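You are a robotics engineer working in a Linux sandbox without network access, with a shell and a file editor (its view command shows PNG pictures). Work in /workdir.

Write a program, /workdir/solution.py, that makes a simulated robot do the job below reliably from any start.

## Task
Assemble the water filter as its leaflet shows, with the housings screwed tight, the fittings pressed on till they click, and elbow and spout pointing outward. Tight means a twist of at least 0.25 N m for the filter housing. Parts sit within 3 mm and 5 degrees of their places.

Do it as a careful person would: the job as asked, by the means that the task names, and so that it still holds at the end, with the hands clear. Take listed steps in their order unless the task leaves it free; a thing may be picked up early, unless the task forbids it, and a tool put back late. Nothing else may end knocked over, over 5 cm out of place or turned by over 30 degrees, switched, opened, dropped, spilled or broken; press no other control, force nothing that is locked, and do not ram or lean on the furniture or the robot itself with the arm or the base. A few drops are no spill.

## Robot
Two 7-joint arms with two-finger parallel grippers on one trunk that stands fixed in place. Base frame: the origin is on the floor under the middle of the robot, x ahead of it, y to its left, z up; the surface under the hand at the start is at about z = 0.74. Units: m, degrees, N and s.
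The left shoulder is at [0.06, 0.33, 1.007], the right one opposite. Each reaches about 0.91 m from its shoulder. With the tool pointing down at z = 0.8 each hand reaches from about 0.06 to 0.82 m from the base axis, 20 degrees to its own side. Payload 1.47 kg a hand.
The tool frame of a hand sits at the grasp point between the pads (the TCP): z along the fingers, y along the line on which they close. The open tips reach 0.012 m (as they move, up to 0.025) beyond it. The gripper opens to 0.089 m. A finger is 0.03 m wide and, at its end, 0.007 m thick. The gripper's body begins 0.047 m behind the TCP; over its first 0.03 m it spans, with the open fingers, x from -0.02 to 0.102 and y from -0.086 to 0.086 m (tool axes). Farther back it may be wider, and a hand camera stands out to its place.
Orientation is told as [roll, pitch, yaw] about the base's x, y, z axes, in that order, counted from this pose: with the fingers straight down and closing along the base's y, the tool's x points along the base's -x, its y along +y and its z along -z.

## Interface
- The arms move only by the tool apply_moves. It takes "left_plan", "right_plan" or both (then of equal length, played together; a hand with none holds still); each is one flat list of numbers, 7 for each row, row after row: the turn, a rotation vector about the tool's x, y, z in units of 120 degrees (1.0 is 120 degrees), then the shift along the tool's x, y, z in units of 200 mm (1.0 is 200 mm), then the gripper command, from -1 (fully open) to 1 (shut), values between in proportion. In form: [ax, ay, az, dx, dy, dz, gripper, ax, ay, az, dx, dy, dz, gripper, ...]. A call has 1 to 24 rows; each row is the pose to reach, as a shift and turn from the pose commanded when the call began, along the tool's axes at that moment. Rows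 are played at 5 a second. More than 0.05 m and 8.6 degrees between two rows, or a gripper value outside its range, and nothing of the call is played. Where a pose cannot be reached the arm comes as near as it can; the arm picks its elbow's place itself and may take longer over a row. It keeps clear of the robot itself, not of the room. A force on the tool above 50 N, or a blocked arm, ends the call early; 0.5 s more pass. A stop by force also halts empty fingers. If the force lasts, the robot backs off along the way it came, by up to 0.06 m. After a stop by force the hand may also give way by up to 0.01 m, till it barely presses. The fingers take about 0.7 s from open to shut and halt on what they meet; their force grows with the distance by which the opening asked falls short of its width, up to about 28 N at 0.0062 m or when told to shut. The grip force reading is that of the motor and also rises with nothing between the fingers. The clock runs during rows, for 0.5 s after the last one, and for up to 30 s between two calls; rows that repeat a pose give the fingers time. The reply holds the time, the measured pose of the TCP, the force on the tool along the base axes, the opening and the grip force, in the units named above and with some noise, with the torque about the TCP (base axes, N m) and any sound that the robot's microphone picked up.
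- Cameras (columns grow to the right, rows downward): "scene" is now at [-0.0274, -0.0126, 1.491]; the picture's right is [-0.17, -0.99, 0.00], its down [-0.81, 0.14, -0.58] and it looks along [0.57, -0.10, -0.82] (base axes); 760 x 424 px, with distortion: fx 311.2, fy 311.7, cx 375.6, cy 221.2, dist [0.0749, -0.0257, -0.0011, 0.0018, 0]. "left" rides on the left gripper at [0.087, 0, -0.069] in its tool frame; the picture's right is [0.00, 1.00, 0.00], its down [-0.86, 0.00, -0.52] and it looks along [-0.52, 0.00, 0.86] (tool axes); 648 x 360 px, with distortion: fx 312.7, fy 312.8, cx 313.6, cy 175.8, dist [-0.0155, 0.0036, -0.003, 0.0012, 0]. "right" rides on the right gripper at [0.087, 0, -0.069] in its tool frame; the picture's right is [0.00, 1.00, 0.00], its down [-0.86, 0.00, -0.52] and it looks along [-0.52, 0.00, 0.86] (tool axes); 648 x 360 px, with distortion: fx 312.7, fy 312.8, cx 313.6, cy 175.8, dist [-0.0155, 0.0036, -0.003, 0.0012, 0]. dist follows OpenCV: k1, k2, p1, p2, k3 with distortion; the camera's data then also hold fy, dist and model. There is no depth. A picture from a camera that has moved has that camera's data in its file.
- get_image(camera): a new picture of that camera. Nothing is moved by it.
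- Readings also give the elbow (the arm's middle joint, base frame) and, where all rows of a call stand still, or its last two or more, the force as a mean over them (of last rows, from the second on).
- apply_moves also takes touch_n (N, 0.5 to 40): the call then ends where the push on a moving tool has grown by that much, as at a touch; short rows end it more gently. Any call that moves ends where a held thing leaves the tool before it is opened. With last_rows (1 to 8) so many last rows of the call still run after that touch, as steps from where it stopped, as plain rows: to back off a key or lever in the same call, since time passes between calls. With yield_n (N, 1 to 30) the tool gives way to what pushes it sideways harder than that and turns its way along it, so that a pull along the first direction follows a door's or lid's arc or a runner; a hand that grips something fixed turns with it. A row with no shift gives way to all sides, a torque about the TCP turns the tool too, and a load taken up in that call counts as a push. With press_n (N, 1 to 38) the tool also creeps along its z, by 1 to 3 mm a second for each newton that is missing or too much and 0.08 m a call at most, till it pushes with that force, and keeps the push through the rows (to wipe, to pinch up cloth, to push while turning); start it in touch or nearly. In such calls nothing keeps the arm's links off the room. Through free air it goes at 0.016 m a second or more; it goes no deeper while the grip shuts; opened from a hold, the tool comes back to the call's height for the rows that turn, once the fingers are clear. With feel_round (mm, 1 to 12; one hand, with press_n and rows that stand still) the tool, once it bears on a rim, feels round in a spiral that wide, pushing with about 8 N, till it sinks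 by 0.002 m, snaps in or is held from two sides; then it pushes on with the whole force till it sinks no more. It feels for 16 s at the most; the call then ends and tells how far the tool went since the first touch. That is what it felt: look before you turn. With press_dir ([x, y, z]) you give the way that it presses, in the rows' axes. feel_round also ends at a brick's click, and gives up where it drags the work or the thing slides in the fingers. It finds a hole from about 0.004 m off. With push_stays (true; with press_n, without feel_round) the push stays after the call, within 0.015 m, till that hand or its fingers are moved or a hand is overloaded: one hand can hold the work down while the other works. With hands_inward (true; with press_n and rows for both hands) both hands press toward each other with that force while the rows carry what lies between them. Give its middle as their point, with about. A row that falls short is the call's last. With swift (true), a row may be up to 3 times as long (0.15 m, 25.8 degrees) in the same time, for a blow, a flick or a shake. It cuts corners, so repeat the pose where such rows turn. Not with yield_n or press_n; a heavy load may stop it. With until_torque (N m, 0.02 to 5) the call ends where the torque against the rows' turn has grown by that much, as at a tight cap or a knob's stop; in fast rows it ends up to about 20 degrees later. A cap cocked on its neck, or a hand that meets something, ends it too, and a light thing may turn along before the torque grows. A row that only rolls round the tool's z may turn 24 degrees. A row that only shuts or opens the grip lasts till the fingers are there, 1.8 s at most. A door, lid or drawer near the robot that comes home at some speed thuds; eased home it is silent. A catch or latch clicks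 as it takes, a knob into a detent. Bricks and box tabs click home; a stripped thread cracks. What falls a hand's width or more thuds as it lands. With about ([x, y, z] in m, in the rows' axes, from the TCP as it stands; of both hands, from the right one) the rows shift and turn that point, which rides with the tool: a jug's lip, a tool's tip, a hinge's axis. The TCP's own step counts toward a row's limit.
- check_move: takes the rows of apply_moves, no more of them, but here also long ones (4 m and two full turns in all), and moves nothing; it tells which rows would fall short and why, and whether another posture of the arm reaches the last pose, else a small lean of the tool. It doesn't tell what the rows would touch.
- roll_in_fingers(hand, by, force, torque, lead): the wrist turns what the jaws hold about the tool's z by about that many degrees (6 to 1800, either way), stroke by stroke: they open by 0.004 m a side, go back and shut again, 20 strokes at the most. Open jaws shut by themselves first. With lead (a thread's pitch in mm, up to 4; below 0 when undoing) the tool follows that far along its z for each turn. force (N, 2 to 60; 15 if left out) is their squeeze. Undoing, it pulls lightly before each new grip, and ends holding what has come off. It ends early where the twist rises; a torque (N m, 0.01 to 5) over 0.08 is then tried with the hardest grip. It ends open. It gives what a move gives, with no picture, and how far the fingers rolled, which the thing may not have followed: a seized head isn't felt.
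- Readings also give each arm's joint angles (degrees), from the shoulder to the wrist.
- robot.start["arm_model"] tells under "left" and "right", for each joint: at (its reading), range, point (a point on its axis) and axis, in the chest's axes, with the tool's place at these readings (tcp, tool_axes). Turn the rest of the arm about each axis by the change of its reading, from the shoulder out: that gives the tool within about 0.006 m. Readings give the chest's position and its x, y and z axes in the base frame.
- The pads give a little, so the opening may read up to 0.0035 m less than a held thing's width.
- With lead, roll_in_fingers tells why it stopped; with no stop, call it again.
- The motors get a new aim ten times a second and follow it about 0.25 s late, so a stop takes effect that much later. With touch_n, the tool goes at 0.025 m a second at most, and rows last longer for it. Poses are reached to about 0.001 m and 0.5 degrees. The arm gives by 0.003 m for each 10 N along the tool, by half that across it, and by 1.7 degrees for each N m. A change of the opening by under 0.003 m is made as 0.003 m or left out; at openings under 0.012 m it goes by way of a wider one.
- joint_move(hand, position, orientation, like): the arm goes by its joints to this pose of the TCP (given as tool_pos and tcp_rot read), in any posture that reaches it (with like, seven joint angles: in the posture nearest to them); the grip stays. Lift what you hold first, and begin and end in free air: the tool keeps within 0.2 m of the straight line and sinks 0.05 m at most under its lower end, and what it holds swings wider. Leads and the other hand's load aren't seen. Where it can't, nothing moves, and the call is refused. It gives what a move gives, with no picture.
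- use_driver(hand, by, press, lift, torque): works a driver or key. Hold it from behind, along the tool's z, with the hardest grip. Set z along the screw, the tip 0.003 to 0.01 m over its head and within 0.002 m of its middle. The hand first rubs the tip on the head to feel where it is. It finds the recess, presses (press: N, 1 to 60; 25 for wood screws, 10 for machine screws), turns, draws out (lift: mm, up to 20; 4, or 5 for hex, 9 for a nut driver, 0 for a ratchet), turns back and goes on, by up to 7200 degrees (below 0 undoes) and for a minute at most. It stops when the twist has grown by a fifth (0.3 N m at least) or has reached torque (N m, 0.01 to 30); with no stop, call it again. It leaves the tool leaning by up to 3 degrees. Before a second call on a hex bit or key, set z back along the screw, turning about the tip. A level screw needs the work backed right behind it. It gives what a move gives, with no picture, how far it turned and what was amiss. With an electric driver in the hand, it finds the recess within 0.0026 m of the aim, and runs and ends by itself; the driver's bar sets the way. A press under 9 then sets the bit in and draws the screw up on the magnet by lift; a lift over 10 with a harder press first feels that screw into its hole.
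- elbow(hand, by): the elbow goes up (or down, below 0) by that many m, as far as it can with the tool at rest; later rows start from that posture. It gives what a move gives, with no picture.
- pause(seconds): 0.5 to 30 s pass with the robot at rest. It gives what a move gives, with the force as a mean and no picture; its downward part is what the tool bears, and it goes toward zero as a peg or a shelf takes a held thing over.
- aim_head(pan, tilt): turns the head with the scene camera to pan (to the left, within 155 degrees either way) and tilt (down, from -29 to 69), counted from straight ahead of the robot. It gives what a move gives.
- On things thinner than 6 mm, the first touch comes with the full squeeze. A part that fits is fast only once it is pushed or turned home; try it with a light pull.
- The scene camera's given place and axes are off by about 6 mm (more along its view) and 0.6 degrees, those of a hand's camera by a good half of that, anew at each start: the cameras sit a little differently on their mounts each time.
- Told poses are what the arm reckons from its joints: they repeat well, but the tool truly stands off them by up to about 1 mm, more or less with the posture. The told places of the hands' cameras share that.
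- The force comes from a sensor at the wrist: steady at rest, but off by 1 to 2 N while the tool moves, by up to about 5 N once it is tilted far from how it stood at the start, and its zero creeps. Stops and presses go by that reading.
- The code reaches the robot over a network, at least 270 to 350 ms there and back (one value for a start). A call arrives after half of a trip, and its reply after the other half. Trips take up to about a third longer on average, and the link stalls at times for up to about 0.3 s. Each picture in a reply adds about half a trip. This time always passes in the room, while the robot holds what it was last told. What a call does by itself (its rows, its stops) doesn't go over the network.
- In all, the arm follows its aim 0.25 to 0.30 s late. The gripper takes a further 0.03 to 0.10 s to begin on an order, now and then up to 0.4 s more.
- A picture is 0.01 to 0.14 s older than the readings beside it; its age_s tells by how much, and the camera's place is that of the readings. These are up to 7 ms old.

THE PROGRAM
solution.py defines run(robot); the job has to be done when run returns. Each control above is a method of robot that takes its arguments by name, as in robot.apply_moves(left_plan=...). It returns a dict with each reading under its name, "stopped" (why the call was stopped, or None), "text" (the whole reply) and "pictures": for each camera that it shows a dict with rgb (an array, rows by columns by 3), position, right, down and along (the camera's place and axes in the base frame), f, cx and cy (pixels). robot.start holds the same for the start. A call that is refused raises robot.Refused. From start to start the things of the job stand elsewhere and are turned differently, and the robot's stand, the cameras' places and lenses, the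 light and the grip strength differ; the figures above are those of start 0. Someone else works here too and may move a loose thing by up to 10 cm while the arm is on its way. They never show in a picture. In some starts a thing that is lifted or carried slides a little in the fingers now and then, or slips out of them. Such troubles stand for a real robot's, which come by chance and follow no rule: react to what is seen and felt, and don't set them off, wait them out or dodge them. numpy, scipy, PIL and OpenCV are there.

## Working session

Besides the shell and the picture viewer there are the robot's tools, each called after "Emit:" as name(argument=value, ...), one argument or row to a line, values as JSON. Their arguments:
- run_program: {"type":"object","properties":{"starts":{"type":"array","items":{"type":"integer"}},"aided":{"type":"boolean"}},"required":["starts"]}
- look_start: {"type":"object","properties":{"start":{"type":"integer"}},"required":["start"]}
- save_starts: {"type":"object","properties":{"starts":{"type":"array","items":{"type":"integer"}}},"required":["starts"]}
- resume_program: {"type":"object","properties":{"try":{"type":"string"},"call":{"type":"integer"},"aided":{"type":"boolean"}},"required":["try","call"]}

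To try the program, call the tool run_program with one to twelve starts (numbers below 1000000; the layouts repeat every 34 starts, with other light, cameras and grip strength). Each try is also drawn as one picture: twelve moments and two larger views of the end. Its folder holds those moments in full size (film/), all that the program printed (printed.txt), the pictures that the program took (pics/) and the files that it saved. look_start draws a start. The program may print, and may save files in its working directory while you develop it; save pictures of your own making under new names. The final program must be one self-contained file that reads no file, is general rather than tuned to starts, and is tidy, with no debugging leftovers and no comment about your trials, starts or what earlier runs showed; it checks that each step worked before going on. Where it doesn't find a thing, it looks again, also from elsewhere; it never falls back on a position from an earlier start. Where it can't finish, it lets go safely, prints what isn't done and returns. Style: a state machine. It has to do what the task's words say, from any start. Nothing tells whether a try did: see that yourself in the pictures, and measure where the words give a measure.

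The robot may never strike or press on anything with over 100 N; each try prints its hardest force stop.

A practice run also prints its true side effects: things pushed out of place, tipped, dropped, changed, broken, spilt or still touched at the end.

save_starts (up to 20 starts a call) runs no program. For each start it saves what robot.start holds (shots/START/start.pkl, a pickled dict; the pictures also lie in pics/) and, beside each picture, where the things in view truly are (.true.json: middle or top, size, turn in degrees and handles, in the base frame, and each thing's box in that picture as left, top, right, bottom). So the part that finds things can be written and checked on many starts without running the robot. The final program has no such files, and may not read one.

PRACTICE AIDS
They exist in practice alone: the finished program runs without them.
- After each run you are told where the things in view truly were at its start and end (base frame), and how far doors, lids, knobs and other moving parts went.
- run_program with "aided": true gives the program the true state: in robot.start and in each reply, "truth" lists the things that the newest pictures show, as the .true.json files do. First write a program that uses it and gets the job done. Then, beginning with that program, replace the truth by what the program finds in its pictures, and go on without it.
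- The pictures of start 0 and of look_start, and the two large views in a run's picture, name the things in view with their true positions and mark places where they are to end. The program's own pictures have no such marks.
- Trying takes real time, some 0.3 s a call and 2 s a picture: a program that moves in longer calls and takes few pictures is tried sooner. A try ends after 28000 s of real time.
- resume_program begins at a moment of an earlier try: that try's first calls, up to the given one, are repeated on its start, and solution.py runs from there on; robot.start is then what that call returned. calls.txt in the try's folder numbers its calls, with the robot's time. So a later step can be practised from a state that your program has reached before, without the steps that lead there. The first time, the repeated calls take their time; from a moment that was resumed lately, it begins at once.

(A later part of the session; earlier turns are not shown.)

```bash
cd /workdir && for s in 250 251 252 254 255 256 258; do echo "=== $s"; grep -nE "^(==|While|DROP|FAIL|VERDICT|Not done)|give_up|shove|lay_down" runs/038_start$s/trace.txt | cut -c1-150 | awk '/DROP|While/{f=1} f' ; done
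```

```text
=== 250
63:While in 'reach': things near the housing are not where they were
68:== right housing step 10 cost 6.7 lean 23/75 w56 at [ 687.4 -440.3  770.5] tilt 98
89:== right housing ASIDE [ 520.  -470.1  740. ] tilt 0 cost 9.6 lean 21/75 w56 at [ 551.4 -316.3  776.5] tilt 89
104:== right housing step 9 cost 1.0 lean 0/0 w56 at [ 519.9 -469.1  802. ] tilt 0
123:== right knob step 13 cost 2.0 lean 0/0 w28 at [ 454.1 -161.3  751.9] tilt 0
148:== right gauge step 12 cost 1.7 lean 0/0 w34 at [ 547.3 -232.4  765.2] tilt 0
176:== left elbow ASIDE [572. 110. 740.] tilt 0 cost 10.9 lean 32/60 w44 at [525.4 144.4 749.9] tilt 92
191:== left elbow step 14 cost 4.2 lean 15/15 w20 at [560.2 110.  756. ] tilt 0
198:DROP elbow at [480.7 -43.7 948.6]
200:While in 'carry': DROPPED elbow
262:== right spout step 15 cost 2.4 lean 15/15 w12 at [ 618.8 -329.3  836.2] tilt 1
267:DROP spout at [ 696.8 -249.2  936.2]
268:While in 'carry': DROPPED spout
279:== right spout step 15 cost 5.8 lean 25/45 w12 at [ 655.6 -242.1  808.5] tilt 62
285:DROP spout at [ 738.6 -101.9  899.9]
286:While in 'carry': DROPPED spout
326:Not done: elbow (stage 7), spout (stage 7)
327:VERDICT ring 230 ring 260 ring 313 sediment 334 carbon 457 resin 406 plug 165 plug 229 plug 304 elbow 999 ['CAP']
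=== 251
65:While in 'align': the housing has shifted in the fingers
69:== right housing step 11 cost 3.7 lean -/55 w56 at [493.6  58.5 865. ] tilt 10
89:== right gauge step 12 cost 1.7 lean 0/0 w34 at [ 516.9 -342.6  765.1] tilt 0
115:== right knob step 13 cost 2.5 lean 0/0 w28 at [ 434.6 -267.9  752. ] tilt 0
140:== right elbow ASIDE [ 498.4 -142.1  749.5] tilt 90 cost 9.3 lean 25/30 w32 at [752.3  21.3 748.4] tilt 92
156:== right elbow ASIDE [ 520. -502.  740.] tilt 0 cost 7.5 lean 60/30 w44 at [ 479.1 -150.1  749.5] tilt 90
173:== right elbow step 14 cost 2.6 lean 15/15 w20 at [ 516.8 -489.6  756. ] tilt 0
180:DROP elbow at [ 494.6 -364.5  944.4]
182:While in 'carry': DROPPED elbow
192:== right elbow ASIDE [ 648. -230.  748.] tilt 0 cost 9.0 lean 59/30 w44 at [ 570.1 -317.6  758. ] tilt 89
208:== right elbow step 14 cost 2.0 lean 15/15 w20 at [ 660.  -232.5  764. ] tilt 0
231:== right spout step 15 cost 1.1 lean 14/15 w12 at [ 597.2 -345.3  836.2] tilt 1
238:DROP spout at [ 612.7 -355.5  955.4]
239:While in 'carry': DROPPED spout
249:== right spout step 16 cost 7.7 lean 17/75 w12 at [ 656.6 -260.5  757.4] tilt 92
254:While in 'grasp': the held thing left the tool
265:== right spout step 16 cost 9.5 lean 17/75 w12 at [ 658.3 -266.1  753.1] tilt 91
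281:While in 'insert': the spout stops 24 mm over its place
285:== right spout step 16 cost 3.6 lean -/75 w12 at [ 612.7 -351.1  868.7] tilt 0
290:While in 'align': the spout has shifted in the fingers
294:== right spout step 16 cost 6.8 lean -/52 w12 at [ 619.1 -353.3  891.9] tilt 23
301:While in 'align': the spout board is not where it was
305:== right spout ASIDE [ 655.3 -177.   749.5] tilt 90 cost 1.4 lean -/37 w12 at [ 616.3 -349.9  886.7] tilt 0
311:While in 'align': the spout has shifted in the fingers
315:== right spout ASIDE [ 487.8 -145.4  744.8] tilt 30 cost 0.9 lean -/37 w12 at [ 632.9 -283.   790.9] tilt 30
331:== right spout step 15 cost 5.6 lean 34/15 w12 at [ 519.9 -189.3  821.7] tilt 30
336:While in 'grasp': the fingers closed to 0 mm on the spout
341:== right spout step 15 cost 5.5 lean 34/15 w12 at [ 519.2 -188.6  821.6] tilt 30
344:While in 'reach': things near the spout are not where they were
350:== right spout step 15 cost 6.6 lean 35/15 w12 at [ 515.9 -192.2  821.3] tilt 32
353:While in 'reach': things near the spout are not where they were
368:== right spout step 16 cost 6.8 lean 43/45 w12 at [ 524.3 -167.2  752.8] tilt 88
389:== right spout step 15 cost 3.8 lean 15/15 w12 at [ 630.8 -388.6  837.5] tilt 0
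395:DROP spout at [ 641.1 -175.5 1151.8]
398:While in 'carry': DROPPED spout
435:Not done: spout (stage 7)
436:VERDICT ring 307 ring 228 ring 159 sediment 368 carbon 507 resin 263 plug 469 plug 405 plug 351 (elbow yaw -180) ['CAP']
=== 252
158:DROP elbow at [685.6 181.6 866.5]
159:While in 'carry': DROPPED elbow
168:== left elbow ASIDE [516.  -48.  749.5] tilt 90 cost 3.4 lean 6/0 w44 at [689.  234.5 755.5] tilt 96
177:While in 'align': the elbow has shifted in the fingers
181:== left elbow ASIDE [638.4 532.1 749.5] tilt 90 cost 2.2 lean -/28 w44 at [498.1 -59.4 797.5] tilt 118
195:== left elbow ASIDE [590.4 -46.  740. ] tilt 0 cost 7.3 lean 61/30 w44 at [619.1 539.7 750. ] tilt 91
210:== left elbow step 14 cost 2.5 lean 15/15 w44 at [580.3 -38.7 756. ] tilt 0
236:== right spout step 15 cost 0.9 lean 1/0 w12 at [ 600.5 -285.9  836.2] tilt 1
243:DROP spout at [ 592.9 -208.7 1038. ]
245:While in 'carry': DROPPED spout
255:== right spout step 16 cost 8.2 lean 18/75 w12 at [ 567.5 -120.8  752.1] tilt 93
274:While in 'insert': the spout stops 25 mm over its place
278:== right spout step 16 cost 6.5 lean -/75 w12 at [ 616.  -290.9  868.4] tilt 0
297:== right spout step 15 cost 1.2 lean 0/0 w12 at [ 616.9 -290.4  836.3] tilt 0
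305:DROP spout at [ 533.8  -80.8 1142.9]
307:While in 'carry': DROPPED spout
316:== left spout step 15 cost 13.0 lean 17/75 w12 at [461.1 -32.5 748.8] tilt 92
345:VERDICT ring 231 ring 192 ring 190 sediment 261 carbon 472 resin 399 plug 182 plug 227 plug 280 (elbow yaw -177) []
=== 254
166:DROP elbow at [470.8 -86.1 837.8]
167:While in 'carry': DROPPED elbow
176:== right spout step 15 cost 1.3 lean 0/0 w12 at [ 610.  -337.2  836.2] tilt 0
182:DROP spout at [ 618.7 -294.8  955.1]
183:While in 'carry': DROPPED spout
193:== right spout step 16 cost 8.4 lean 18/75 w12 at [ 568.8 -221.2  756.1] tilt 93
216:While in 'insert': the spout stops 25 mm over its place
220:== right spout step 16 cost 3.5 lean -/75 w12 at [ 634.  -347.8  867.7] tilt 0
235:While in 'insert': the spout stops 23 mm over its place
239:== right spout step 16 cost 3.3 lean -/73 w12 at [ 633.3 -346.9  868. ] tilt 0
256:While in 'insert': the spout stops 25 mm over its place
260:== right spout step 16 cost 3.4 lean -/73 w12 at [ 634.  -348.2  869.3] tilt 0
275:While in 'insert': the spout stops 24 mm over its place
280:== right spout ASIDE [ 712.9 -369.8  757.5] tilt 90 cost 0.7 lean -/16 w12 at [ 632.6 -347.3  868.3] tilt 0
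294:== right spout step 16 cost 8.2 lean 60/30 w12 at [ 635.5 -311.4  756.8] tilt 90
310:While in 'insert': the spout stops 21 mm over its place
314:== right spout step 16 cost 0.6 lean -/30 w12 at [ 587.6 -349.7  867.4] tilt 0
327:While in 'insert': the spout stops 21 mm over its place
331:== right spout step 16 cost 0.5 lean -/28 w12 at [ 587.9 -350.6  867.9] tilt 0
344:While in 'insert': the spout stops 21 mm over its place
348:== right spout step 16 cost 0.6 lean -/29 w12 at [ 587.7 -350.4  868.2] tilt 0
361:While in 'insert': the spout stops 20 mm over its place
366:== right spout ASIDE [ 733.  -525.3  749.5] tilt 90 cost 2.6 lean -/59 w12 at [ 583.4 -357.2  868.7] tilt 0
371:While in 'align': the spout has shifted in the fingers
375:== right spout ASIDE [ 734.8 -466.2  744.9] tilt 31 cost 2.3 lean -/59 w12 at [ 638.5 -507.1  819.2] tilt 31
383:While in 'check': the spout is not seen where it was put
394:== right spout step 16 cost 9.7 lean 43/45 w12 at [ 674.1 -477.2  748.8] tilt 88
409:While in 'insert': the spout stops 23 mm over its place
413:== right spout step 16 cost 1.3 lean -/45 w12 at [ 644.9 -371.5  868.6] tilt 0
424:While in 'insert': the spout stops 21 mm over its place
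428:== right spout step 16 cost 1.2 lean -/45 w12 at [ 643.7 -372.1  867.8] tilt 0
441:While in 'insert': the spout stops 21 mm over its place
445:== right spout step 16 cost 1.4 lean -/47 w12 at [ 644.3 -372.3  868.3] tilt 1
458:While in 'insert': the spout stops 22 mm over its place
463:== right spout ASIDE [ 735.3 -197.   757.5] tilt 90 cost 1.5 lean -/39 w12 at [ 643.8 -371.7  868.4] tilt 0
477:== right spout step 16 cost 9.1 lean 45/45 w12 at [ 720.  -292.2  757.4] tilt 90
492:While in 'insert': the spout stops 22 mm over its place
495:Not done: elbow (stage 7), spout (stage 7)
496:VERDICT ring 231 ring 281 ring 346 sediment 181 carbon 179 resin 517 plug 267 plug 338 plug 414 elbow 219 ['CAP']
=== 255
25:While in 'reach': things near the housing are not where they were
35:== right housing step 11 cost 6.0 lean 17/75 w56 at [ 618.7 -465.7  768.7] tilt 92
54:== right housing step 10 cost 7.2 lean 29/60 w56 at [ 731.3 -249.2  775.4] tilt 89
83:== right housing ASIDE [510. 218. 768.] tilt 90 cost 5.3 lean 30/30 w56 at [778.2 -62.7 767.3] tilt 90
100:== left housing step 9 cost 5.5 lean 31/60 w56 at [513.3 281.  767.2] tilt 91
109:While in 'carry': the held thing left the tool
171:== left plug ASIDE [510. 480. 740.] tilt 0 cost 2.0 lean 2/0 w16 at [528.  160.7 754.6] tilt 2
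174:While in 'reach': things near the plug are not where they were
185:== left plug ASIDE [510.  490.  743.1] tilt 42 cost 8.4 lean 22/63 w35 at [504.3 168.8 756.9] tilt 127
316:Not done: housing (stage 5), gauge (stage 6), knob (stage 6), elbow (stage 7), spout (stage 7)
317:VERDICT ring 195 ring 185 ring 214 sediment 358 carbon 488 resin 475 plug 308 plug 266 plug 250 housing 86 gauge 215 knob 95 elbow 258 ['CAP']
=== 256
53:While in 'grasp': the held thing left the tool
58:While in 'hunt': the held thing left the tool
67:== right housing step 11 cost 5.7 lean 31/60 w56 at [ 624.1 -205.2  776.8] tilt 91
91:== right knob step 13 cost 2.7 lean 15/15 w28 at [ 373.7 -466.7  751.9] tilt 0
117:== right gauge step 12 cost 1.6 lean 15/15 w34 at [ 406.5 -311.4  765.1] tilt 0
142:== right elbow ASIDE [ 576.  -222.   757.5] tilt 90 cost 3.5 lean 5/0 w32 at [628.5 -17.  749.9] tilt 88
158:== right elbow ASIDE [609.6 -56.  740. ] tilt 0 cost 9.4 lean 60/30 w44 at [ 560.  -207.3  757.8] tilt 90
175:== right elbow step 14 cost 3.0 lean 15/15 w20 at [620.3 -50.1 756. ] tilt 0
182:DROP elbow at [ 559.7  -81.9 1072.3]
184:While in 'carry': DROPPED elbow
193:== right spout step 15 cost 1.1 lean 0/0 w12 at [ 499.3 -334.8  836.2] tilt 0
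199:DROP spout at [ 420.8 -105.1  970.4]
200:While in 'carry': DROPPED spout
210:== right spout step 16 cost 8.7 lean 33/75 w12 at [ 456.  -201.6  762.9] tilt 101
233:== right spout step 15 cost 1.1 lean 0/0 w12 at [ 475.2 -391.7  836.3] tilt 0
237:While in 'reach': things near the spout are not where they were
243:== right spout step 15 cost 1.0 lean 0/0 w12 at [ 472.2 -388.8  836.3] tilt 0
248:DROP spout at [ 493.6 -304.4  960.8]
249:While in 'carry': DROPPED spout
259:== right spout step 15 cost 3.0 lean 33/30 w12 at [ 430.2 -359.   769.6] tilt 61
287:== left ring ASIDE [520.  490.1 740. ] tilt 0 cost 1.6 lean 1/0 w9 at [420.3 218.1 759.9] tilt 1
304:== left carbon ASIDE [619.9 209.9 848. ] tilt 180 cost 4.3 lean 2/0 w38 at [336.8 126.8 793.1] tilt 178
325:== right elbow ASIDE [ 620.  -124.1  771. ] tilt 180 cost 3.5 lean 8/8 w2 at [681.8 -90.3 756.6] tilt 180
329:  1192 s call 446 snap 154 shove 
335:== right elbow ASIDE [ 627.1 -143.9  770.7] tilt 179 cost 3.7 lean 9/9 w2 at [680.3 -94.  756.4] tilt 179
339:  1252 s call 463 snap 159 shove 
341:Not done: elbow (stage 7)
342:VERDICT ring 248 ring 322 ring 401 sediment 226 carbon 238 resin 214 plug 250 plug 327 plug 408 elbow 324 ['CAP']
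=== 258
136:DROP spout at [ 727.2 -204.6 1010.3]
138:While in 'carry': DROPPED spout
172:== right spout ASIDE [ 699.7 -388.   757.5] tilt 90 cost 6.8 lean 10/15 w12 at [ 735.  -103.5  751.5] tilt 95
187:== right spout step 16 cost 12.3 lean 14/75 w12 at [ 713.5 -293.6  757.7] tilt 89
202:While in 'insert': the spout stops 26 mm over its place
206:== right spout step 16 cost 3.7 lean -/75 w12 at [ 672.7 -360.5  868. ] tilt 0
226:== right spout ASIDE [ 701.9 -343.8  746.5] tilt 0 cost 6.6 lean 38/38 w2 at [ 671.8 -360.3  836.2] tilt 0
229:   926 s call 331 snap 102 shove 
237:== right spout ASIDE [ 688.  -510.3  749.5] tilt 90 cost 10.3 lean 30/60 w12 at [ 666.3 -350.1  836.3] tilt 1
254:== right spout step 16 cost 7.6 lean 46/45 w12 at [ 594.2 -493.3  749.2] tilt 91
274:Not done: elbow (stage 7), spout (stage 7)
275:VERDICT ring 299 ring 213 ring 129 sediment 388 carbon 307 resin 417 plug 229 plug 174 plug 153 elbow 116 ['CAP']
```

```bash
cd /workdir && cat src/55_scene.py src/70_arm.py
```

```text
# --------------------------------------------------------------------------------------------
# The model of the table
# --------------------------------------------------------------------------------------------

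# What there is, in the order in which it is best looked for, and the edge support that proves it.
STOCK = {"base": (1, 0.37), "leaflet": (1, 0.33), "spout board": (1, 0.33), "ring board": (1, 0.33),
         "ring": (3, 0.6), "plug": (3, 0.56), "resin": (1, 0.6), "sediment": (1, 0.62), "carbon": (1, 0.58),
         "spout": (1, 0.3), "housing": (3, 0.34), "knob": (1, 0.64), "gauge": (1, 0.66), "elbow": (1, 0.6)}
WEAKLY = 0.72  # the share of that support which will do for a thing that is expected
SOUGHT_AS = {"leaflet": SHAPES["leaflet"][:1], "ring board": SHAPES["spout board"]}


class Scene:
    """Where everything is.  `mounted` holds the parts on the base with their poses on it, and
    `held` the part in a hand.  `hints` are places where missing things may be, `last_seen` their
    former poses and `faint` their best weak sightings.  A missing base stays an obstacle as a `ghost`."""

    def __init__(self, table):
        self.table, self.bodies, self.mounted, self.held = table, [], {}, None
        self.hints, self.ghosts, self.last_seen, self.faint = {}, [], {}, defaultdict(list)

    def all_of(self, kind):
        return [body for body in self.bodies if body.kind == kind]

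    def loose(self):
        return [body for body in self.without(*self.mounted) if body.kind not in FURNISHINGS]

    def without(self, *bodies):
        """What stands on the table, but for some bodies."""
        gone = (self.held, *bodies, *(() if self.all_of("base") else self.mounted))
        return [body for body in self.bodies if body not in gone]

    def obstacles(self):
        return [*self.without(), *self.ghosts]

    def missing(self):
        return [kind for kind, (count, _) in STOCK.items() if len(self.all_of(kind)) < count]

    @property
    def base(self):
        return self.all_of("base")[0]

    def site_of(self, step):
        return next(iter(self.all_of(step.site)), None)

    def assembly(self, pose, *but):
        """The base at some pose with the parts on it, as one body."""
        return Body("base", pose, SHAPES["base"] + [solid._replace(pose=seat @ solid.pose) for body, seat in self.mounted.items()
                                                    for solid in body.solids if body not in but])

    def move_base(self, pose):
        self.base.pose = shift(*pose[:2, 3], TABLE) @ turn(Z, heading(pose))
        for body, seat in self.mounted.items():
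            body.pose = self.base.pose @ seat

    def mount(self, body, seat):
        self.mounted[body], body.pose, body.freedom = seat, self.base.pose @ seat, FLAT

    def unmount(self, body):
        self.mounted.pop(body, None)
        body.freedom = FREE

    def lose(self, body):
        """Takes a thing that is not where it was thought to be out of the model."""
        if body.kind == "base":
            self.ghosts = [self.assembly(body.pose)]
        for board in self.all_of("spout board") if body.kind == "spout" else []:
            self.lose(board)
        self.bodies.remove(body)
        self.mounted.pop(body, None)
        self.hints[body.kind] = [body.centre, *self.hints.get(body.kind, [])]
        self.last_seen[body.kind] = body.pose

    def evidence(self, views, *unknown):
        return [Evidence(view, self.table, self.without(*unknown)) for view in views]

    def could_rest(self, body):
        """Whether a thing has room where it is sighted, and something to rest on.  What seems to
        be in or under the leaning leaflet is one of its drawings."""
        if any(leaflet.hides(body.centre + 500 * Z, body.centre[None] - 10 * Z)[0] for leaflet in self.all_of("leaflet")):
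            return body.kind in FURNISHINGS
        points = moved(body.pose, body.skin)
        gaps = [other.gap(points) for other in self.without() if other.kind != "leaflet"]
        return all(np.mean(gap < -4) < 0.15 for gap in gaps) and -8 < body.bottom - TABLE and np.min([points[:, 2] - TABLE, *gaps]) < 10

    def sightings(self, kind, views):
        """Sightings of a thing of this kind that is not in the model yet, likeliest first."""
        evidence, known = self.evidence(views), self.without()
        if kind in FURNISHINGS:
            shape = self.assembly(np.eye(4)) if kind == "base" else Body(kind, np.eye(4), SOUGHT_AS.get(kind))
            yield search_furnishing(shape, evidence, self.table, known)
            return
        if kind == "spout" and self.all_of("spout board"):
            yield search_holder(self.all_of("spout board")[0], evidence, known)
        for spots in coloured_places(Body(kind, np.eye(4)), evidence, self.table, 5):
            yield search_place(kind, spots, evidence, known, self.last_seen.get(kind))

    def add(self, body):
        if "board" in body.kind:
            body = Body("ring board" if body.centre[1] > np.mean(self.table[:, 1]) else "spout board", body.pose)
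        elif body.kind in FURNISHINGS:
            body = Body(body.kind, body.pose)
        if body.kind == "ring" and tilt(body.pose) > 90:
            body.pose = turned_over(body)
        self.bodies.append(body)
        self.faint[body.kind] = []
        if body.kind == "base":
            self.ghosts = []
            self.move_base(body.pose)

    def find(self, kind, views):
        """Adds one more thing of a kind, if the views show it.  Otherwise notes the best hints."""
        doubtful, needed = [], STOCK[kind][1]
        least_match = 0 if kind == "elbow" else 0.2  # its grey hardly differs from the boards
        for found in self.sightings(kind, views):
            seen = 6 if kind in FURNISHINGS else min(6, coverage(found.body, views, self.without()))
            if found.support > WEAKLY * needed and found.match > least_match and seen > 1.5 and self.could_rest(found.body):
                if found.support > needed:
                    self.add(found.body)
                    return True
                self.faint[kind].append(found._replace(merit=found.merit * seen))
            doubtful.append((found.match * found.support, found.body.centre))
        self.hints[kind] = [centre for worth, centre in sorted(doubtful, key=lambda one: -one[0]) if worth > 0.08]
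        return False

    def settle(self, kind):
        """Takes the best weak sighting of a missing thing for true, if there is one."""
        best = max(self.faint[kind], key=lambda one: one.merit, default=None)
        if best:
            self.add(best.body)
        return best is not None

    def take_stock(self, views):
        """Looks for what is missing; each find explains some pixels and so helps the next."""
        tried = {}
        while todo := [kind for kind in self.missing() if tried.get(kind) != len(self.bodies)]:
            kind = min(todo, key=lambda kind: kind in tried and kind not in FURNISHINGS or tried.get(kind, 0) / 100)
            if not self.find(kind, views):
                tried[kind] = len(self.bodies)

    def confirm(self, body, view, freedom, mishaps=()):
        """Fits a part to a close view: tightly and loosely from its pose, and from what some mishaps
        would make of that.  False if the view does not show it near its place."""
        def fit(change, share, spans, bonus=0.0):
            one = sighting(body.at(body.pose @ change, share * freedom), evidence, others, spans)
            return one._replace(merit=one.support + 0.25 * one.match + bonus)

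        evidence, others, still = self.evidence([view], body), self.without(body), np.eye(4)
        found = max(fit(still, 0.3, (5, 3, 2), 0.04), fit(still, 1, (9, 4, 2)),
                    *(fit(change, 1, (5, 3, 2)) for change in mishaps), key=lambda one: one.merit)
        there = found.support > WEAKLY * STOCK[body.kind][1] and found.match > -0.15
        if there:
            body.pose = found.body.pose
        return there

    def vanished(self, view):
        """The loose parts whose places a view shows well, but empty."""
        return [body for body in self.loose() if clearness(view, body, self.without(body)) > 1.3 and body.kind != "spout"
                and colour_match(body, self.evidence([view], body))[0] < -0.3]

    def sight_base(self, view, seat, *but):
        """Fits the base to a close view of a seat.  Returns the base's pose as the view shows it,
        which shares the camera's errors with all else in that view, or None if it is not there."""
        whole = self.assembly(self.base.pose, *but)
        others = [*self.without(self.base, *self.mounted), *but]
        if len(outline_in_view(whole, view, others)[0]) < 40:
            return whole.pose
        before = (whole.pose @ seat)[:3, 3]
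        if fit_edges(whole, [view], others, (3, 3, 1, 0.25, 0.25, 1), (9, 4, 2), frame(origin=before)) < 0.36:
            return None
        seen = (whole.pose @ seat)[:3, 3]
        ray = unit(seen - view.eye)
        level = seen + ray * (before[2] - seen[2]) * ray[2] / max(ray[2] ** 2, 0.15)
        self.move_base(frame(origin=level) @ turn(Z, heading(whole.pose)) @ frame(origin=-seat[:3, 3]))
        return whole.pose

    def sight_holder(self, view, *but):
        """The pose of the spout's board as a close view of its holder shows it, or None."""
        holder = Body("holder", self.all_of("spout board")[0].pose, SHAPES["spout board"][1:2])
        unseen = len(outline_in_view(holder, view, but)[0]) < 15
        return holder.pose if unseen or fit_edges(holder, [view], but, (3, 3, 1, 0.25, 0.25, 0), (9, 4, 2)) > 0.36 else None

    def sight_held(self, view, tool, in_hand):
        """Fits the held part to a view from its hand.  Returns its pose in the hand, or None, and
        whether it has slid from where it was thought to be."""
        kind, grip = self.held.kind, tool @ shift(z=tip_depth(view.opening) - 8)
        shape, proof = Body(kind, tool @ in_hand, CLOSE_UPS.get(kind)), 0.24 if kind in CLOSE_UPS else 0.36
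        loose = 3.0 * np.abs(in_hand[:3, 2]) * (kind == "elbow") + 2.0 * X * (kind == "ring")

        def fit(swung, spread, spans):
            variant = shape.at(grip @ turn(Y, swung) @ inverse(grip) @ shape.pose)
            return fit_edges(variant, [view], [], spread + np.r_[0, 0, 0, loose], spans, grip, 12), inverse(tool) @ variant.pose

        if len(outline_in_view(shape, view, [])[0]) < 20:
            return in_hand, False
        firm = fit(0, (1.5, 0.7, 1.2, 0.7, 1.5, 0.7), (5, 3, 2))
        slid = fit(0, (6, 0.8, 6, 1.5, 8, 1.5), (16, 6, 3))
        if max(firm[0], slid[0]) < 1.4 * proof:
            slid = max(slid, *(fit(swung, (6, 0.8, 6, 1.5, 8, 1.5), (16, 6, 3)) for swung in (-60, -40, -20, 20, 40, 60)),
                       key=lambda one: one[0])
        has_slid = slid[0] > firm[0] + 0.06
        support, pose = slid if has_slid else firm
        return pose if support > proof else None, has_slid

    def free_places(self, body, stance):
        """Poses of a part in a stance on level ground all over the work's part of the table, by
        spot and heading, and the room around the part in each."""
        corner = np.array([self.table[0, 0], self.table[:, 1].mean() - 600])
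        cells = grid(corner[0] + np.arange(0, 550, 5), corner[1] + np.arange(0, 1200, 5), [TABLE])
        ground = ground_under(cells, self.obstacles()).reshape(110, 240)
        taken = (ground > TABLE + 10) | (np.abs(cells[:, 1] - self.table[:, 1].mean()) > np.ptp(self.table[:, 1]) / 2 - 20).reshape(110, 240)
        taken[[0, -1]], taken[:, [0, -1]] = True, True

        def cell_of(points):
            return tuple(np.moveaxis(np.clip(np.rint((points[..., :2] - corner) / 5), 0, (109, 239)).astype(int), -1, 0))

        for other in self.without(body):
            points = moved(other.pose, other.skin)
            taken[cell_of(points[points[:, 2] > TABLE + (10 if other.kind in FURNISHINGS else 0)])] = True
        spots = cells.reshape(110, 240, 3)[8:-8:4, 8:-8:4].reshape(-1, 3)
        footprint = moved(stance, body.skin[::len(body.skin) // 40 | 1]) * 1.15
        under = cell_of(spots[:, None, None] + footprint)
        room = np.where(np.ptp(ground[under], axis=-1) < 0.5, 5 * ndimage.distance_transform_edt(~taken)[under].min(-1), 0)
        return raised(frame(origin=spots[:, None]) @ stance, ground[under].max(-1) - TABLE), room


# --------------------------------------------------------------------------------------------
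# Driving the robot
# --------------------------------------------------------------------------------------------

class Mishap(Exception):
    """Something did not go as planned."""


def difference(a, b):
    """The distance and the angle between two poses."""
    return norm(a[:3, 3] - b[:3, 3]), norm(rotation_vector(a @ inverse(b)))


def within(a, b, distance, angle):
    return np.all(np.less(difference(a, b), (distance, angle)))


class Arm:
    """One arm with its gripper and its camera, and their latest readings."""

    def __init__(self, robot, side):
        self.robot, self.side, self.sign, self.other = robot, side, 1 if side == "left" else -1, None
        self.chain, self.camera = Chain(robot.start, side), Camera(robot.start["pictures"][side])
        self.parked = self.posture(shift(270, self.sign * 370, 1130) @ turn(Z, -self.sign * 70) @ TOOL_DOWN)
        self.opening, self.clicked = FULL_OPENING, False
        self.read(robot.start)

    def posture(self, tool):
        return self.chain.solve(tool[None])[0][0]

    def read(self, reply):
        def reading(name):
            return np.array(reply.get(f"{self.side}_{name}", reply[f"{self.side}_contact_force"]), float)

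        rotation = Rotation.from_euler("xyz", reading("tcp_rot"), degrees=True).as_matrix()
        self.pose = frame(rotation, 1000 * reading("tool_pos")) @ TOOL_DOWN
        self.joints, self.width = reading("joint angles"), 1000 * float(reading("grip_width"))
        self.force, self.torque = reading("mean force"), reading("wrist_torque")
        self.stopped = reply.get("stopped")
        self.clicked |= any(line.startswith("heard") and ("snap" in line or "click" in line)
                            for line in reply.get("text", "").splitlines())

    def call(self, control, **arguments):
        """Runs a control of the robot.  A stop that was not asked for is a mishap."""
        self.read(getattr(self.robot, control)(**arguments))
        if self.stopped and any(sign in self.stopped for sign in ("left the tool", "blocked", "its limit")):
            raise Mishap(self.stopped.split(": ")[-1].split(";")[0])

    def rest(self, seconds=0.5):
        self.call("pause", seconds=seconds)

    def look(self):
        self.rest()
        view = View(self.camera, self.robot.get_image(camera=self.side)["pictures"][self.side], self.width)
        if self.camera.wood is not None:
            view.weigh_colours()
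        return view

    def follow(self, poses, **options):
        """Plays rows through some tool poses.  False if it was stopped on the way."""
        origin = self.pose
        for first in range(0, len(poses), 24):
            steps = inverse(origin) @ np.array(poses[first:first + 24])
            grip = np.full(len(steps), np.clip(1 - 2 * self.opening / FULL_OPENING, -1, 1))
            rows = np.c_[rotation_vector(steps) / 120, steps[:, :3, 3] / 200, grip]
            self.call("apply_moves", **{f"{self.side}_plan": rows.ravel().tolist()}, **options)
            if self.stopped:
                return False
            origin = origin @ steps[-1]
        return True

    def move(self, goal):
        count = int(1 + np.max(np.divide(difference(goal, self.pose), (15, 5))))
        self.follow(blend(self.pose, goal, np.arange(1, count + 1) / count))

    def feel(self, goal, force, pace=5.0):
        """Goes straight to a pose and slows down before it.  False if it met something first."""
        length = max(difference(goal, self.pose)[0], 0.1)
        left = np.r_[np.arange(0, 8, 1.6), np.arange(8, length, pace)]
        return self.follow(blend(self.pose, goal, 1 - left[left < length][::-1] / length), touch_n=force)

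    def push_down(self, force, rows, **options):
        self.follow([self.pose] * rows, press_n=force, press_dir=(-self.pose[2, :3]).tolist(), **options)

    def unload(self, idle_force):
        """Gives way until the hand bears no more than it does in free air."""
        for _ in range(3):
            if norm(self.force - idle_force) > 4:
                self.follow([frame(origin=0.3 * (self.force - idle_force)) @ self.pose] * 2)

    def twist_about(self, point):
        """The torque on the hand about the vertical through a point, in N m."""
        return self.torque[2] + np.cross(self.pose[:3, 3] - point, self.force)[2] / 1000

    def set_opening(self, opening):
        if opening != self.opening:
            self.opening = opening
            self.follow([self.pose])

    def way_to(self, joints):
        """The tool poses on the straight line of the joints to a posture."""
        return self.chain.forward(np.linspace(self.joints, joints, 2 + int(np.abs(joints - self.joints).max() / 2)))[0][1:]

    def swing_to(self, joints):
        way = self.way_to(joints)
        orientation = Rotation.from_matrix((way[-1] @ TOOL_DOWN)[:3, :3]).as_euler("xyz", degrees=True)
        try:
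            self.call("joint_move", hand=self.side, position=(way[-1, :3, 3] / 1000).tolist(),
                      orientation=orientation.tolist(), like=joints.tolist())
        except self.robot.Refused:
            self.follow(way)
```

```bash
cd /workdir && for s in 251 252 253 254 256 257 258; do echo "=== $s"; awk '/^== .* step 16/{f=1} /decide/{f=0} f' runs/038_start$s/trace.txt | grep -E "^==|holder sup|press_n.*turned|While|release|stopped in|went since" | cut -c1-170 | grep -v "touch_n" | awk '/holder sup/{h=$0; next} {if(h){print h; h=""}; print}' | grep -v "^     ! " ; done; grep -n "INTO_HOLDER\|^STEPS\|^Step" -A2 src/60_grasps.py src/65_planner.py | head -50
```

```text
=== 251
== right spout step 16 cost 7.7 lean 17/75 w12 at [ 656.6 -260.5  757.4] tilt 92
While in 'grasp': the held thing left the tool
== right spout step 16 cost 9.5 lean 17/75 w12 at [ 658.3 -266.1  753.1] tilt 91
     holder sup 0.66 [-0.  -0.3  0. ] log 399
     {'press_n': 10, 'feel_round': 4} turned 2 moved [ 0.  -3.6 -2.3] F [-0.8  0.3  7.5] Tz 0.05 w 12.0
While in 'insert': the spout stops 24 mm over its place
== right spout step 16 cost 3.6 lean -/75 w12 at [ 612.7 -351.1  868.7] tilt 0
     holder sup 0.53 [ 0.5 -0.3  0.3] log 408
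While in 'align': the spout has shifted in the fingers
== right spout step 16 cost 6.8 lean -/52 w12 at [ 619.1 -353.3  891.9] tilt 23
     holder sup 0.32 [-0.5 -6.1  0. ] log 416
While in 'align': the spout board is not where it was
== right spout step 16 cost 6.8 lean 43/45 w12 at [ 524.3 -167.2  752.8] tilt 88
     holder sup 0.69 [ 0.4 -0.8  1.3] log 510
     {'press_n': 10, 'feel_round': 4} turned -1 moved [ -1.5   0.3 -26.5] F [-0.1  1.   6.2] Tz 0.04 w 12.0
  1174 s call 509 snap 182 release height -1.5 F [ 0.1 -0.   6.5] w 12.0
=== 252
== right spout step 16 cost 8.2 lean 18/75 w12 at [ 567.5 -120.8  752.1] tilt 93
     holder sup 0.77 [-1.8  0.1 -0. ] log 378
     {'press_n': 10, 'feel_round': 4} turned 1 moved [ 0.1  0.7 -1.6] F [-2.1  0.9  7. ] Tz 0.09 w 12.0
While in 'insert': the spout stops 25 mm over its place
== right spout step 16 cost 6.5 lean -/75 w12 at [ 616.  -290.9  868.4] tilt 0
     holder sup 0.73 [1.  0.1 0.1] log 395
     {'press_n': 10, 'feel_round': 6} turned -1 moved [  2.4  -4.7 -28.2] F [-2.4  0.9  6.4] Tz 0.10 w 12.0
   951 s call 398 snap 135 release height -5.9 F [0.  0.5 7.2] w 12.0
=== 253
== right spout step 16 cost 5.5 lean 23/45 w12 at [ 428.7 -379.7  808.7] tilt 62
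     holder sup 0.90 [-0.5 -0.7  1.1] log 457
     {'press_n': 10, 'feel_round': 4} turned 0 moved [-0.5 -0.1 -1.1] F [-0.6 -0.6  6.5] Tz -0.15 w 12.0
While in 'insert': the spout stops 24 mm over its place
== right spout step 16 cost 1.3 lean -/46 w12 at [ 516.9 -506.3  868.7] tilt 0
     holder sup 0.88 [ 0.1 -0.8  1. ] log 470
     {'press_n': 10, 'feel_round': 6} turned -1 moved [ -3.4   1.9 -15.1] F [ 0.3 -1.2  6.2] Tz -0.07 w 12.0
  1142 s call 474 snap 150 release height 10.1 F [ 0.1 -0.2  7.5] w 12.0
== right spout step 16 cost 14.3 lean 20/75 w12 at [ 434.4 -557.7  753.4] tilt 95
     holder sup 0.44 [-2.8 -3.5  0.2] log 563
     {'press_n': 10, 'feel_round': 4} turned 1 moved [ 1.2 -2.1 -0.6] F [ 0.4 -0.1  5.5] Tz 0.05 w 12.0
While in 'insert': the spout stops 25 mm over its place
== right spout step 16 cost 7.9 lean 47/45 w12 at [ 505.9 -609.7  749.6] tilt 92
     holder sup 0.70 [-0.5 -3.3  1.5] log 601
     {'press_n': 10, 'feel_round': 4} turned -1 moved [ 1.3  2.  -3. ] F [ 0.1 -0.6  6.3] Tz 0.03 w 12.0
While in 'insert': the spout stops 22 mm over its place
== right spout step 16 cost 1.2 lean -/44 w12 at [ 516.3 -506.8  869.1] tilt 0
     holder sup 0.83 [-0.8 -3.4  1.4] log 617
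     {'press_n': 10, 'feel_round': 6} turned -0 moved [ 2.1 -5.3 -2.7] F [ 0.3 -1.   6.5] Tz 0.12 w 12.5
While in 'insert': the spout stops 21 mm over its place
=== 254
== right spout step 16 cost 8.4 lean 18/75 w12 at [ 568.8 -221.2  756.1] tilt 93
     holder sup 0.44 [ 2.7 -3.3  0.2] log 308
     {'press_n': 10, 'feel_round': 4} turned 0 moved [-0.5  0.  -2. ] F [ 2.5 -0.3  7.3] Tz -0.32 w 11.9
While in 'insert': the spout stops 25 mm over its place
== right spout step 16 cost 3.5 lean -/75 w12 at [ 634.  -347.8  867.7] tilt 0
     holder sup 0.45 [-0.7 -0.4  0.1] log 327
     {'press_n': 10, 'feel_round': 6} turned -3 moved [-3.8 -2.4 -2.7] F [1.9 0.4 7.3] Tz -0.14 w 12.4
While in 'insert': the spout stops 23 mm over its place
== right spout step 16 cost 3.3 lean -/73 w12 at [ 633.3 -346.9  868. ] tilt 0
     holder sup 0.50 [ 2.8 -2.6  0.2] log 349
     {'press_n': 10, 'feel_round': 8} turned -1 moved [-1.9 -5.4 -2.2] F [2.7 0.4 7.3] Tz -0.20 w 11.9
While in 'insert': the spout stops 25 mm over its place
== right spout step 16 cost 3.4 lean -/73 w12 at [ 634.  -348.2  869.3] tilt 0
     holder sup 0.50 [ 2.4 -3.6  0.2] log 368
     {'press_n': 10, 'feel_round': 8} turned 0 moved [-6.  -0.9 -1.9] F [ 2.5 -0.2  7.2] Tz -0.30 w 11.9
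While in 'insert': the spout stops 24 mm over its place
== right spout step 16 cost 8.2 lean 60/30 w12 at [ 635.5 -311.4  756.8] tilt 90
     holder sup 0.73 [-0.1 -2.2  0.8] log 405
     {'press_n': 10, 'feel_round': 4} turned 1 moved [ 0.9 -3.8 -2.4] F [-0.4 -0.1  7.1] Tz 0.05 w 11.9
While in 'insert': the spout stops 21 mm over its place
== right spout step 16 cost 0.6 lean -/30 w12 at [ 587.6 -349.7  867.4] tilt 0
     holder sup 0.73 [ 0.1 -2.4  0.8] log 421
     {'press_n': 10, 'feel_round': 6} turned 1 moved [ 4.5 -3.7 -2.3] F [-0.6  0.   7.1] Tz 0.08 w 12.4
While in 'insert': the spout stops 21 mm over its place
== right spout step 16 cost 0.5 lean -/28 w12 at [ 587.9 -350.6  867.9] tilt 0
     holder sup 0.74 [ 0.1 -2.4  0.8] log 437
     {'press_n': 10, 'feel_round': 8} turned -0 moved [ 0.1 -6.7 -2.6] F [-0.1  0.1  7. ] Tz 0.07 w 11.9
While in 'insert': the spout stops 21 mm over its place
== right spout step 16 cost 0.6 lean -/29 w12 at [ 587.7 -350.4  868.2] tilt 0
     holder sup 0.80 [ 0.2 -2.5  0.8] log 453
     {'press_n': 10, 'feel_round': 8} turned 0 moved [-2.4 -5.8 -3.2] F [-0.9  0.5  6.9] Tz -0.02 w 11.9
While in 'insert': the spout stops 20 mm over its place
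== right spout step 16 cost 9.7 lean 43/45 w12 at [ 674.1 -477.2  748.8] tilt 88
     holder sup 0.55 [ 0.5 -1.6  0.1] log 504
     {'press_n': 10, 'feel_round': 4} turned 3 moved [-2.6 -2.5 -2.9] F [1.9 0.6 6.8] Tz -0.25 w 11.9
While in 'insert': the spout stops 23 mm over its place
== right spout step 16 cost 1.3 lean -/45 w12 at [ 644.9 -371.5  868.6] tilt 0
     holder sup 0.53 [ 0.5 -1.4  0.3] log 518
     {'press_n': 10, 'feel_round': 6} turned 2 moved [ 3.7 -4.8 -2.9] F [1.7 0.9 7. ] Tz -0.26 w 11.9
While in 'insert': the spout stops 21 mm over its place
== right spout step 16 cost 1.2 lean -/45 w12 at [ 643.7 -372.1  867.8] tilt 0
     holder sup 0.63 [ 0.5 -1.   0.5] log 534
     {'press_n': 10, 'feel_round': 8} turned 1 moved [ 0.5 -5.5 -3.1] F [1.6 1.2 7.1] Tz -0.30 w 11.9
While in 'insert': the spout stops 21 mm over its place
== right spout step 16 cost 1.4 lean -/47 w12 at [ 644.3 -372.3  868.3] tilt 1
     holder sup 0.63 [ 0.3 -1.2  0.2] log 550
     {'press_n': 10, 'feel_round': 8} turned 0 moved [-4.9  2.5 -2.5] F [2.3 1.2 7.2] Tz -0.30 w 12.4
While in 'insert': the spout stops 22 mm over its place
== right spout step 16 cost 9.1 lean 45/45 w12 at [ 720.  -292.2  757.4] tilt 90
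     holder sup 0.51 [ 0.4 -1.   0.3] log 586
     {'press_n': 10, 'feel_round': 4} turned 2 moved [-0.2  0.5 -2.9] F [0.8 1.2 7.1] Tz -0.15 w 11.9
While in 'insert': the spout stops 22 mm over its place
=== 256
== right spout step 16 cost 8.7 lean 33/75 w12 at [ 456.  -201.6  762.9] tilt 101
     holder sup 0.60 [ 0.2 -0.4  0.1] log 323
     {'press_n': 10, 'feel_round': 4} turned 0 moved [ -2.5   0.1 -23.6] F [0.1 0.6 5.7] Tz -0.09 w 12.0
   774 s call 324 snap 106 release height 1.1 F [-0.4  0.2  5.9] w 12.0
=== 257
== left spout step 16 cost 9.8 lean 32/60 w12 at [ 505.4 -231.6  756.9] tilt 92
     holder sup 0.81 [ 2.2 -0.6  0.9] log 401
     {'press_n': 10, 'feel_round': 4} turned 2 moved [ 1.4 -3.9 -3. ] F [-1.1 -0.9  8. ] Tz 0.06 w 11.9
While in 'insert': the spout stops 23 mm over its place
== left spout step 16 cost 2.4 lean -/58 w12 at [ 520.7 -362.   868.9] tilt 0
     holder sup 0.79 [ 1.8 -0.4  0.9] log 418
     {'press_n': 10, 'feel_round': 6} turned 1 moved [ 3.8 -5.  -2.6] F [-1.4 -1.1  8. ] Tz 0.07 w 11.9
While in 'insert': the spout stops 24 mm over its place
== left spout step 16 cost 2.6 lean -/59 w12 at [ 520.6 -362.   869.8] tilt 0
     holder sup 0.89 [ 2.3 -0.4  0.6] log 435
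     {'press_n': 10, 'feel_round': 8} turned 3 moved [ 2.3  0.4 -3.3] F [-1.4 -1.9  7.8] Tz 0.05 w 11.9
While in 'insert': the spout stops 17 mm over its place
== left spout step 16 cost 2.8 lean -/61 w12 at [ 521.1 -361.   870.6] tilt 1
     holder sup 0.86 [2.6 0.2 0.9] log 455
While in 'align': the spout has shifted in the fingers
=== 258
== right spout step 16 cost 12.3 lean 14/75 w12 at [ 713.5 -293.6  757.7] tilt 89
     holder sup 0.63 [-0.9 -0.5  0. ] log 303
     {'press_n': 10, 'feel_round': 4} turned 0 moved [-2.9  3.2 -2.6] F [-2.   0.8  6.4] Tz 0.13 w 12.0
While in 'insert': the spout stops 26 mm over its place
== right spout step 16 cost 3.7 lean -/75 w12 at [ 672.7 -360.5  868. ] tilt 0
     holder sup 0.57 [-0.8 -0.5  0. ] log 319
     {'press_n': 10, 'feel_round': 6} turned -1 moved [  0.6  -6.8 -28.1] F [-2.   0.7  5.9] Tz 0.16 w 12.0
   884 s call 322 snap 96 release height -4.7 F [-0.5  0.3  7.3] w 12.0
== right spout step 16 cost 7.6 lean 46/45 w12 at [ 594.2 -493.3  749.2] tilt 91
     holder sup 0.70 [-0.7  0.2  1.5] log 386
     {'press_n': 10, 'feel_round': 4} turned 2 moved [  3.5   0.7 -14.6] F [-1.8 -1.2  6.9] Tz 0.06 w 12.0
  1107 s call 387 snap 119 release height 9.6 F [-0.9 -0.8  7.3] w 12.0
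src/60_grasps.py:41:STEPS = [
src/60_grasps.py-42-    *[Step(2, "ring", shift(*at, BASE_TOP), (46, 30), 21) for at in COLLARS],
src/60_grasps.py-43-    *[Step(3, kind, shift(*at, BASE_TOP), (50, 32)) for kind, at in zip(CARTRIDGES, COLLARS)],
--
src/60_grasps.py:51:INTO_HOLDER = Step(0, "spout", SPOUT_HOLDER, (50, 32), 8, "spout board")
src/60_grasps.py-52-FITTINGS = tuple(STUDS)
src/60_grasps.py-53-THREAD_DEPTH, THREAD_PITCH = 6.0, 2.0
```

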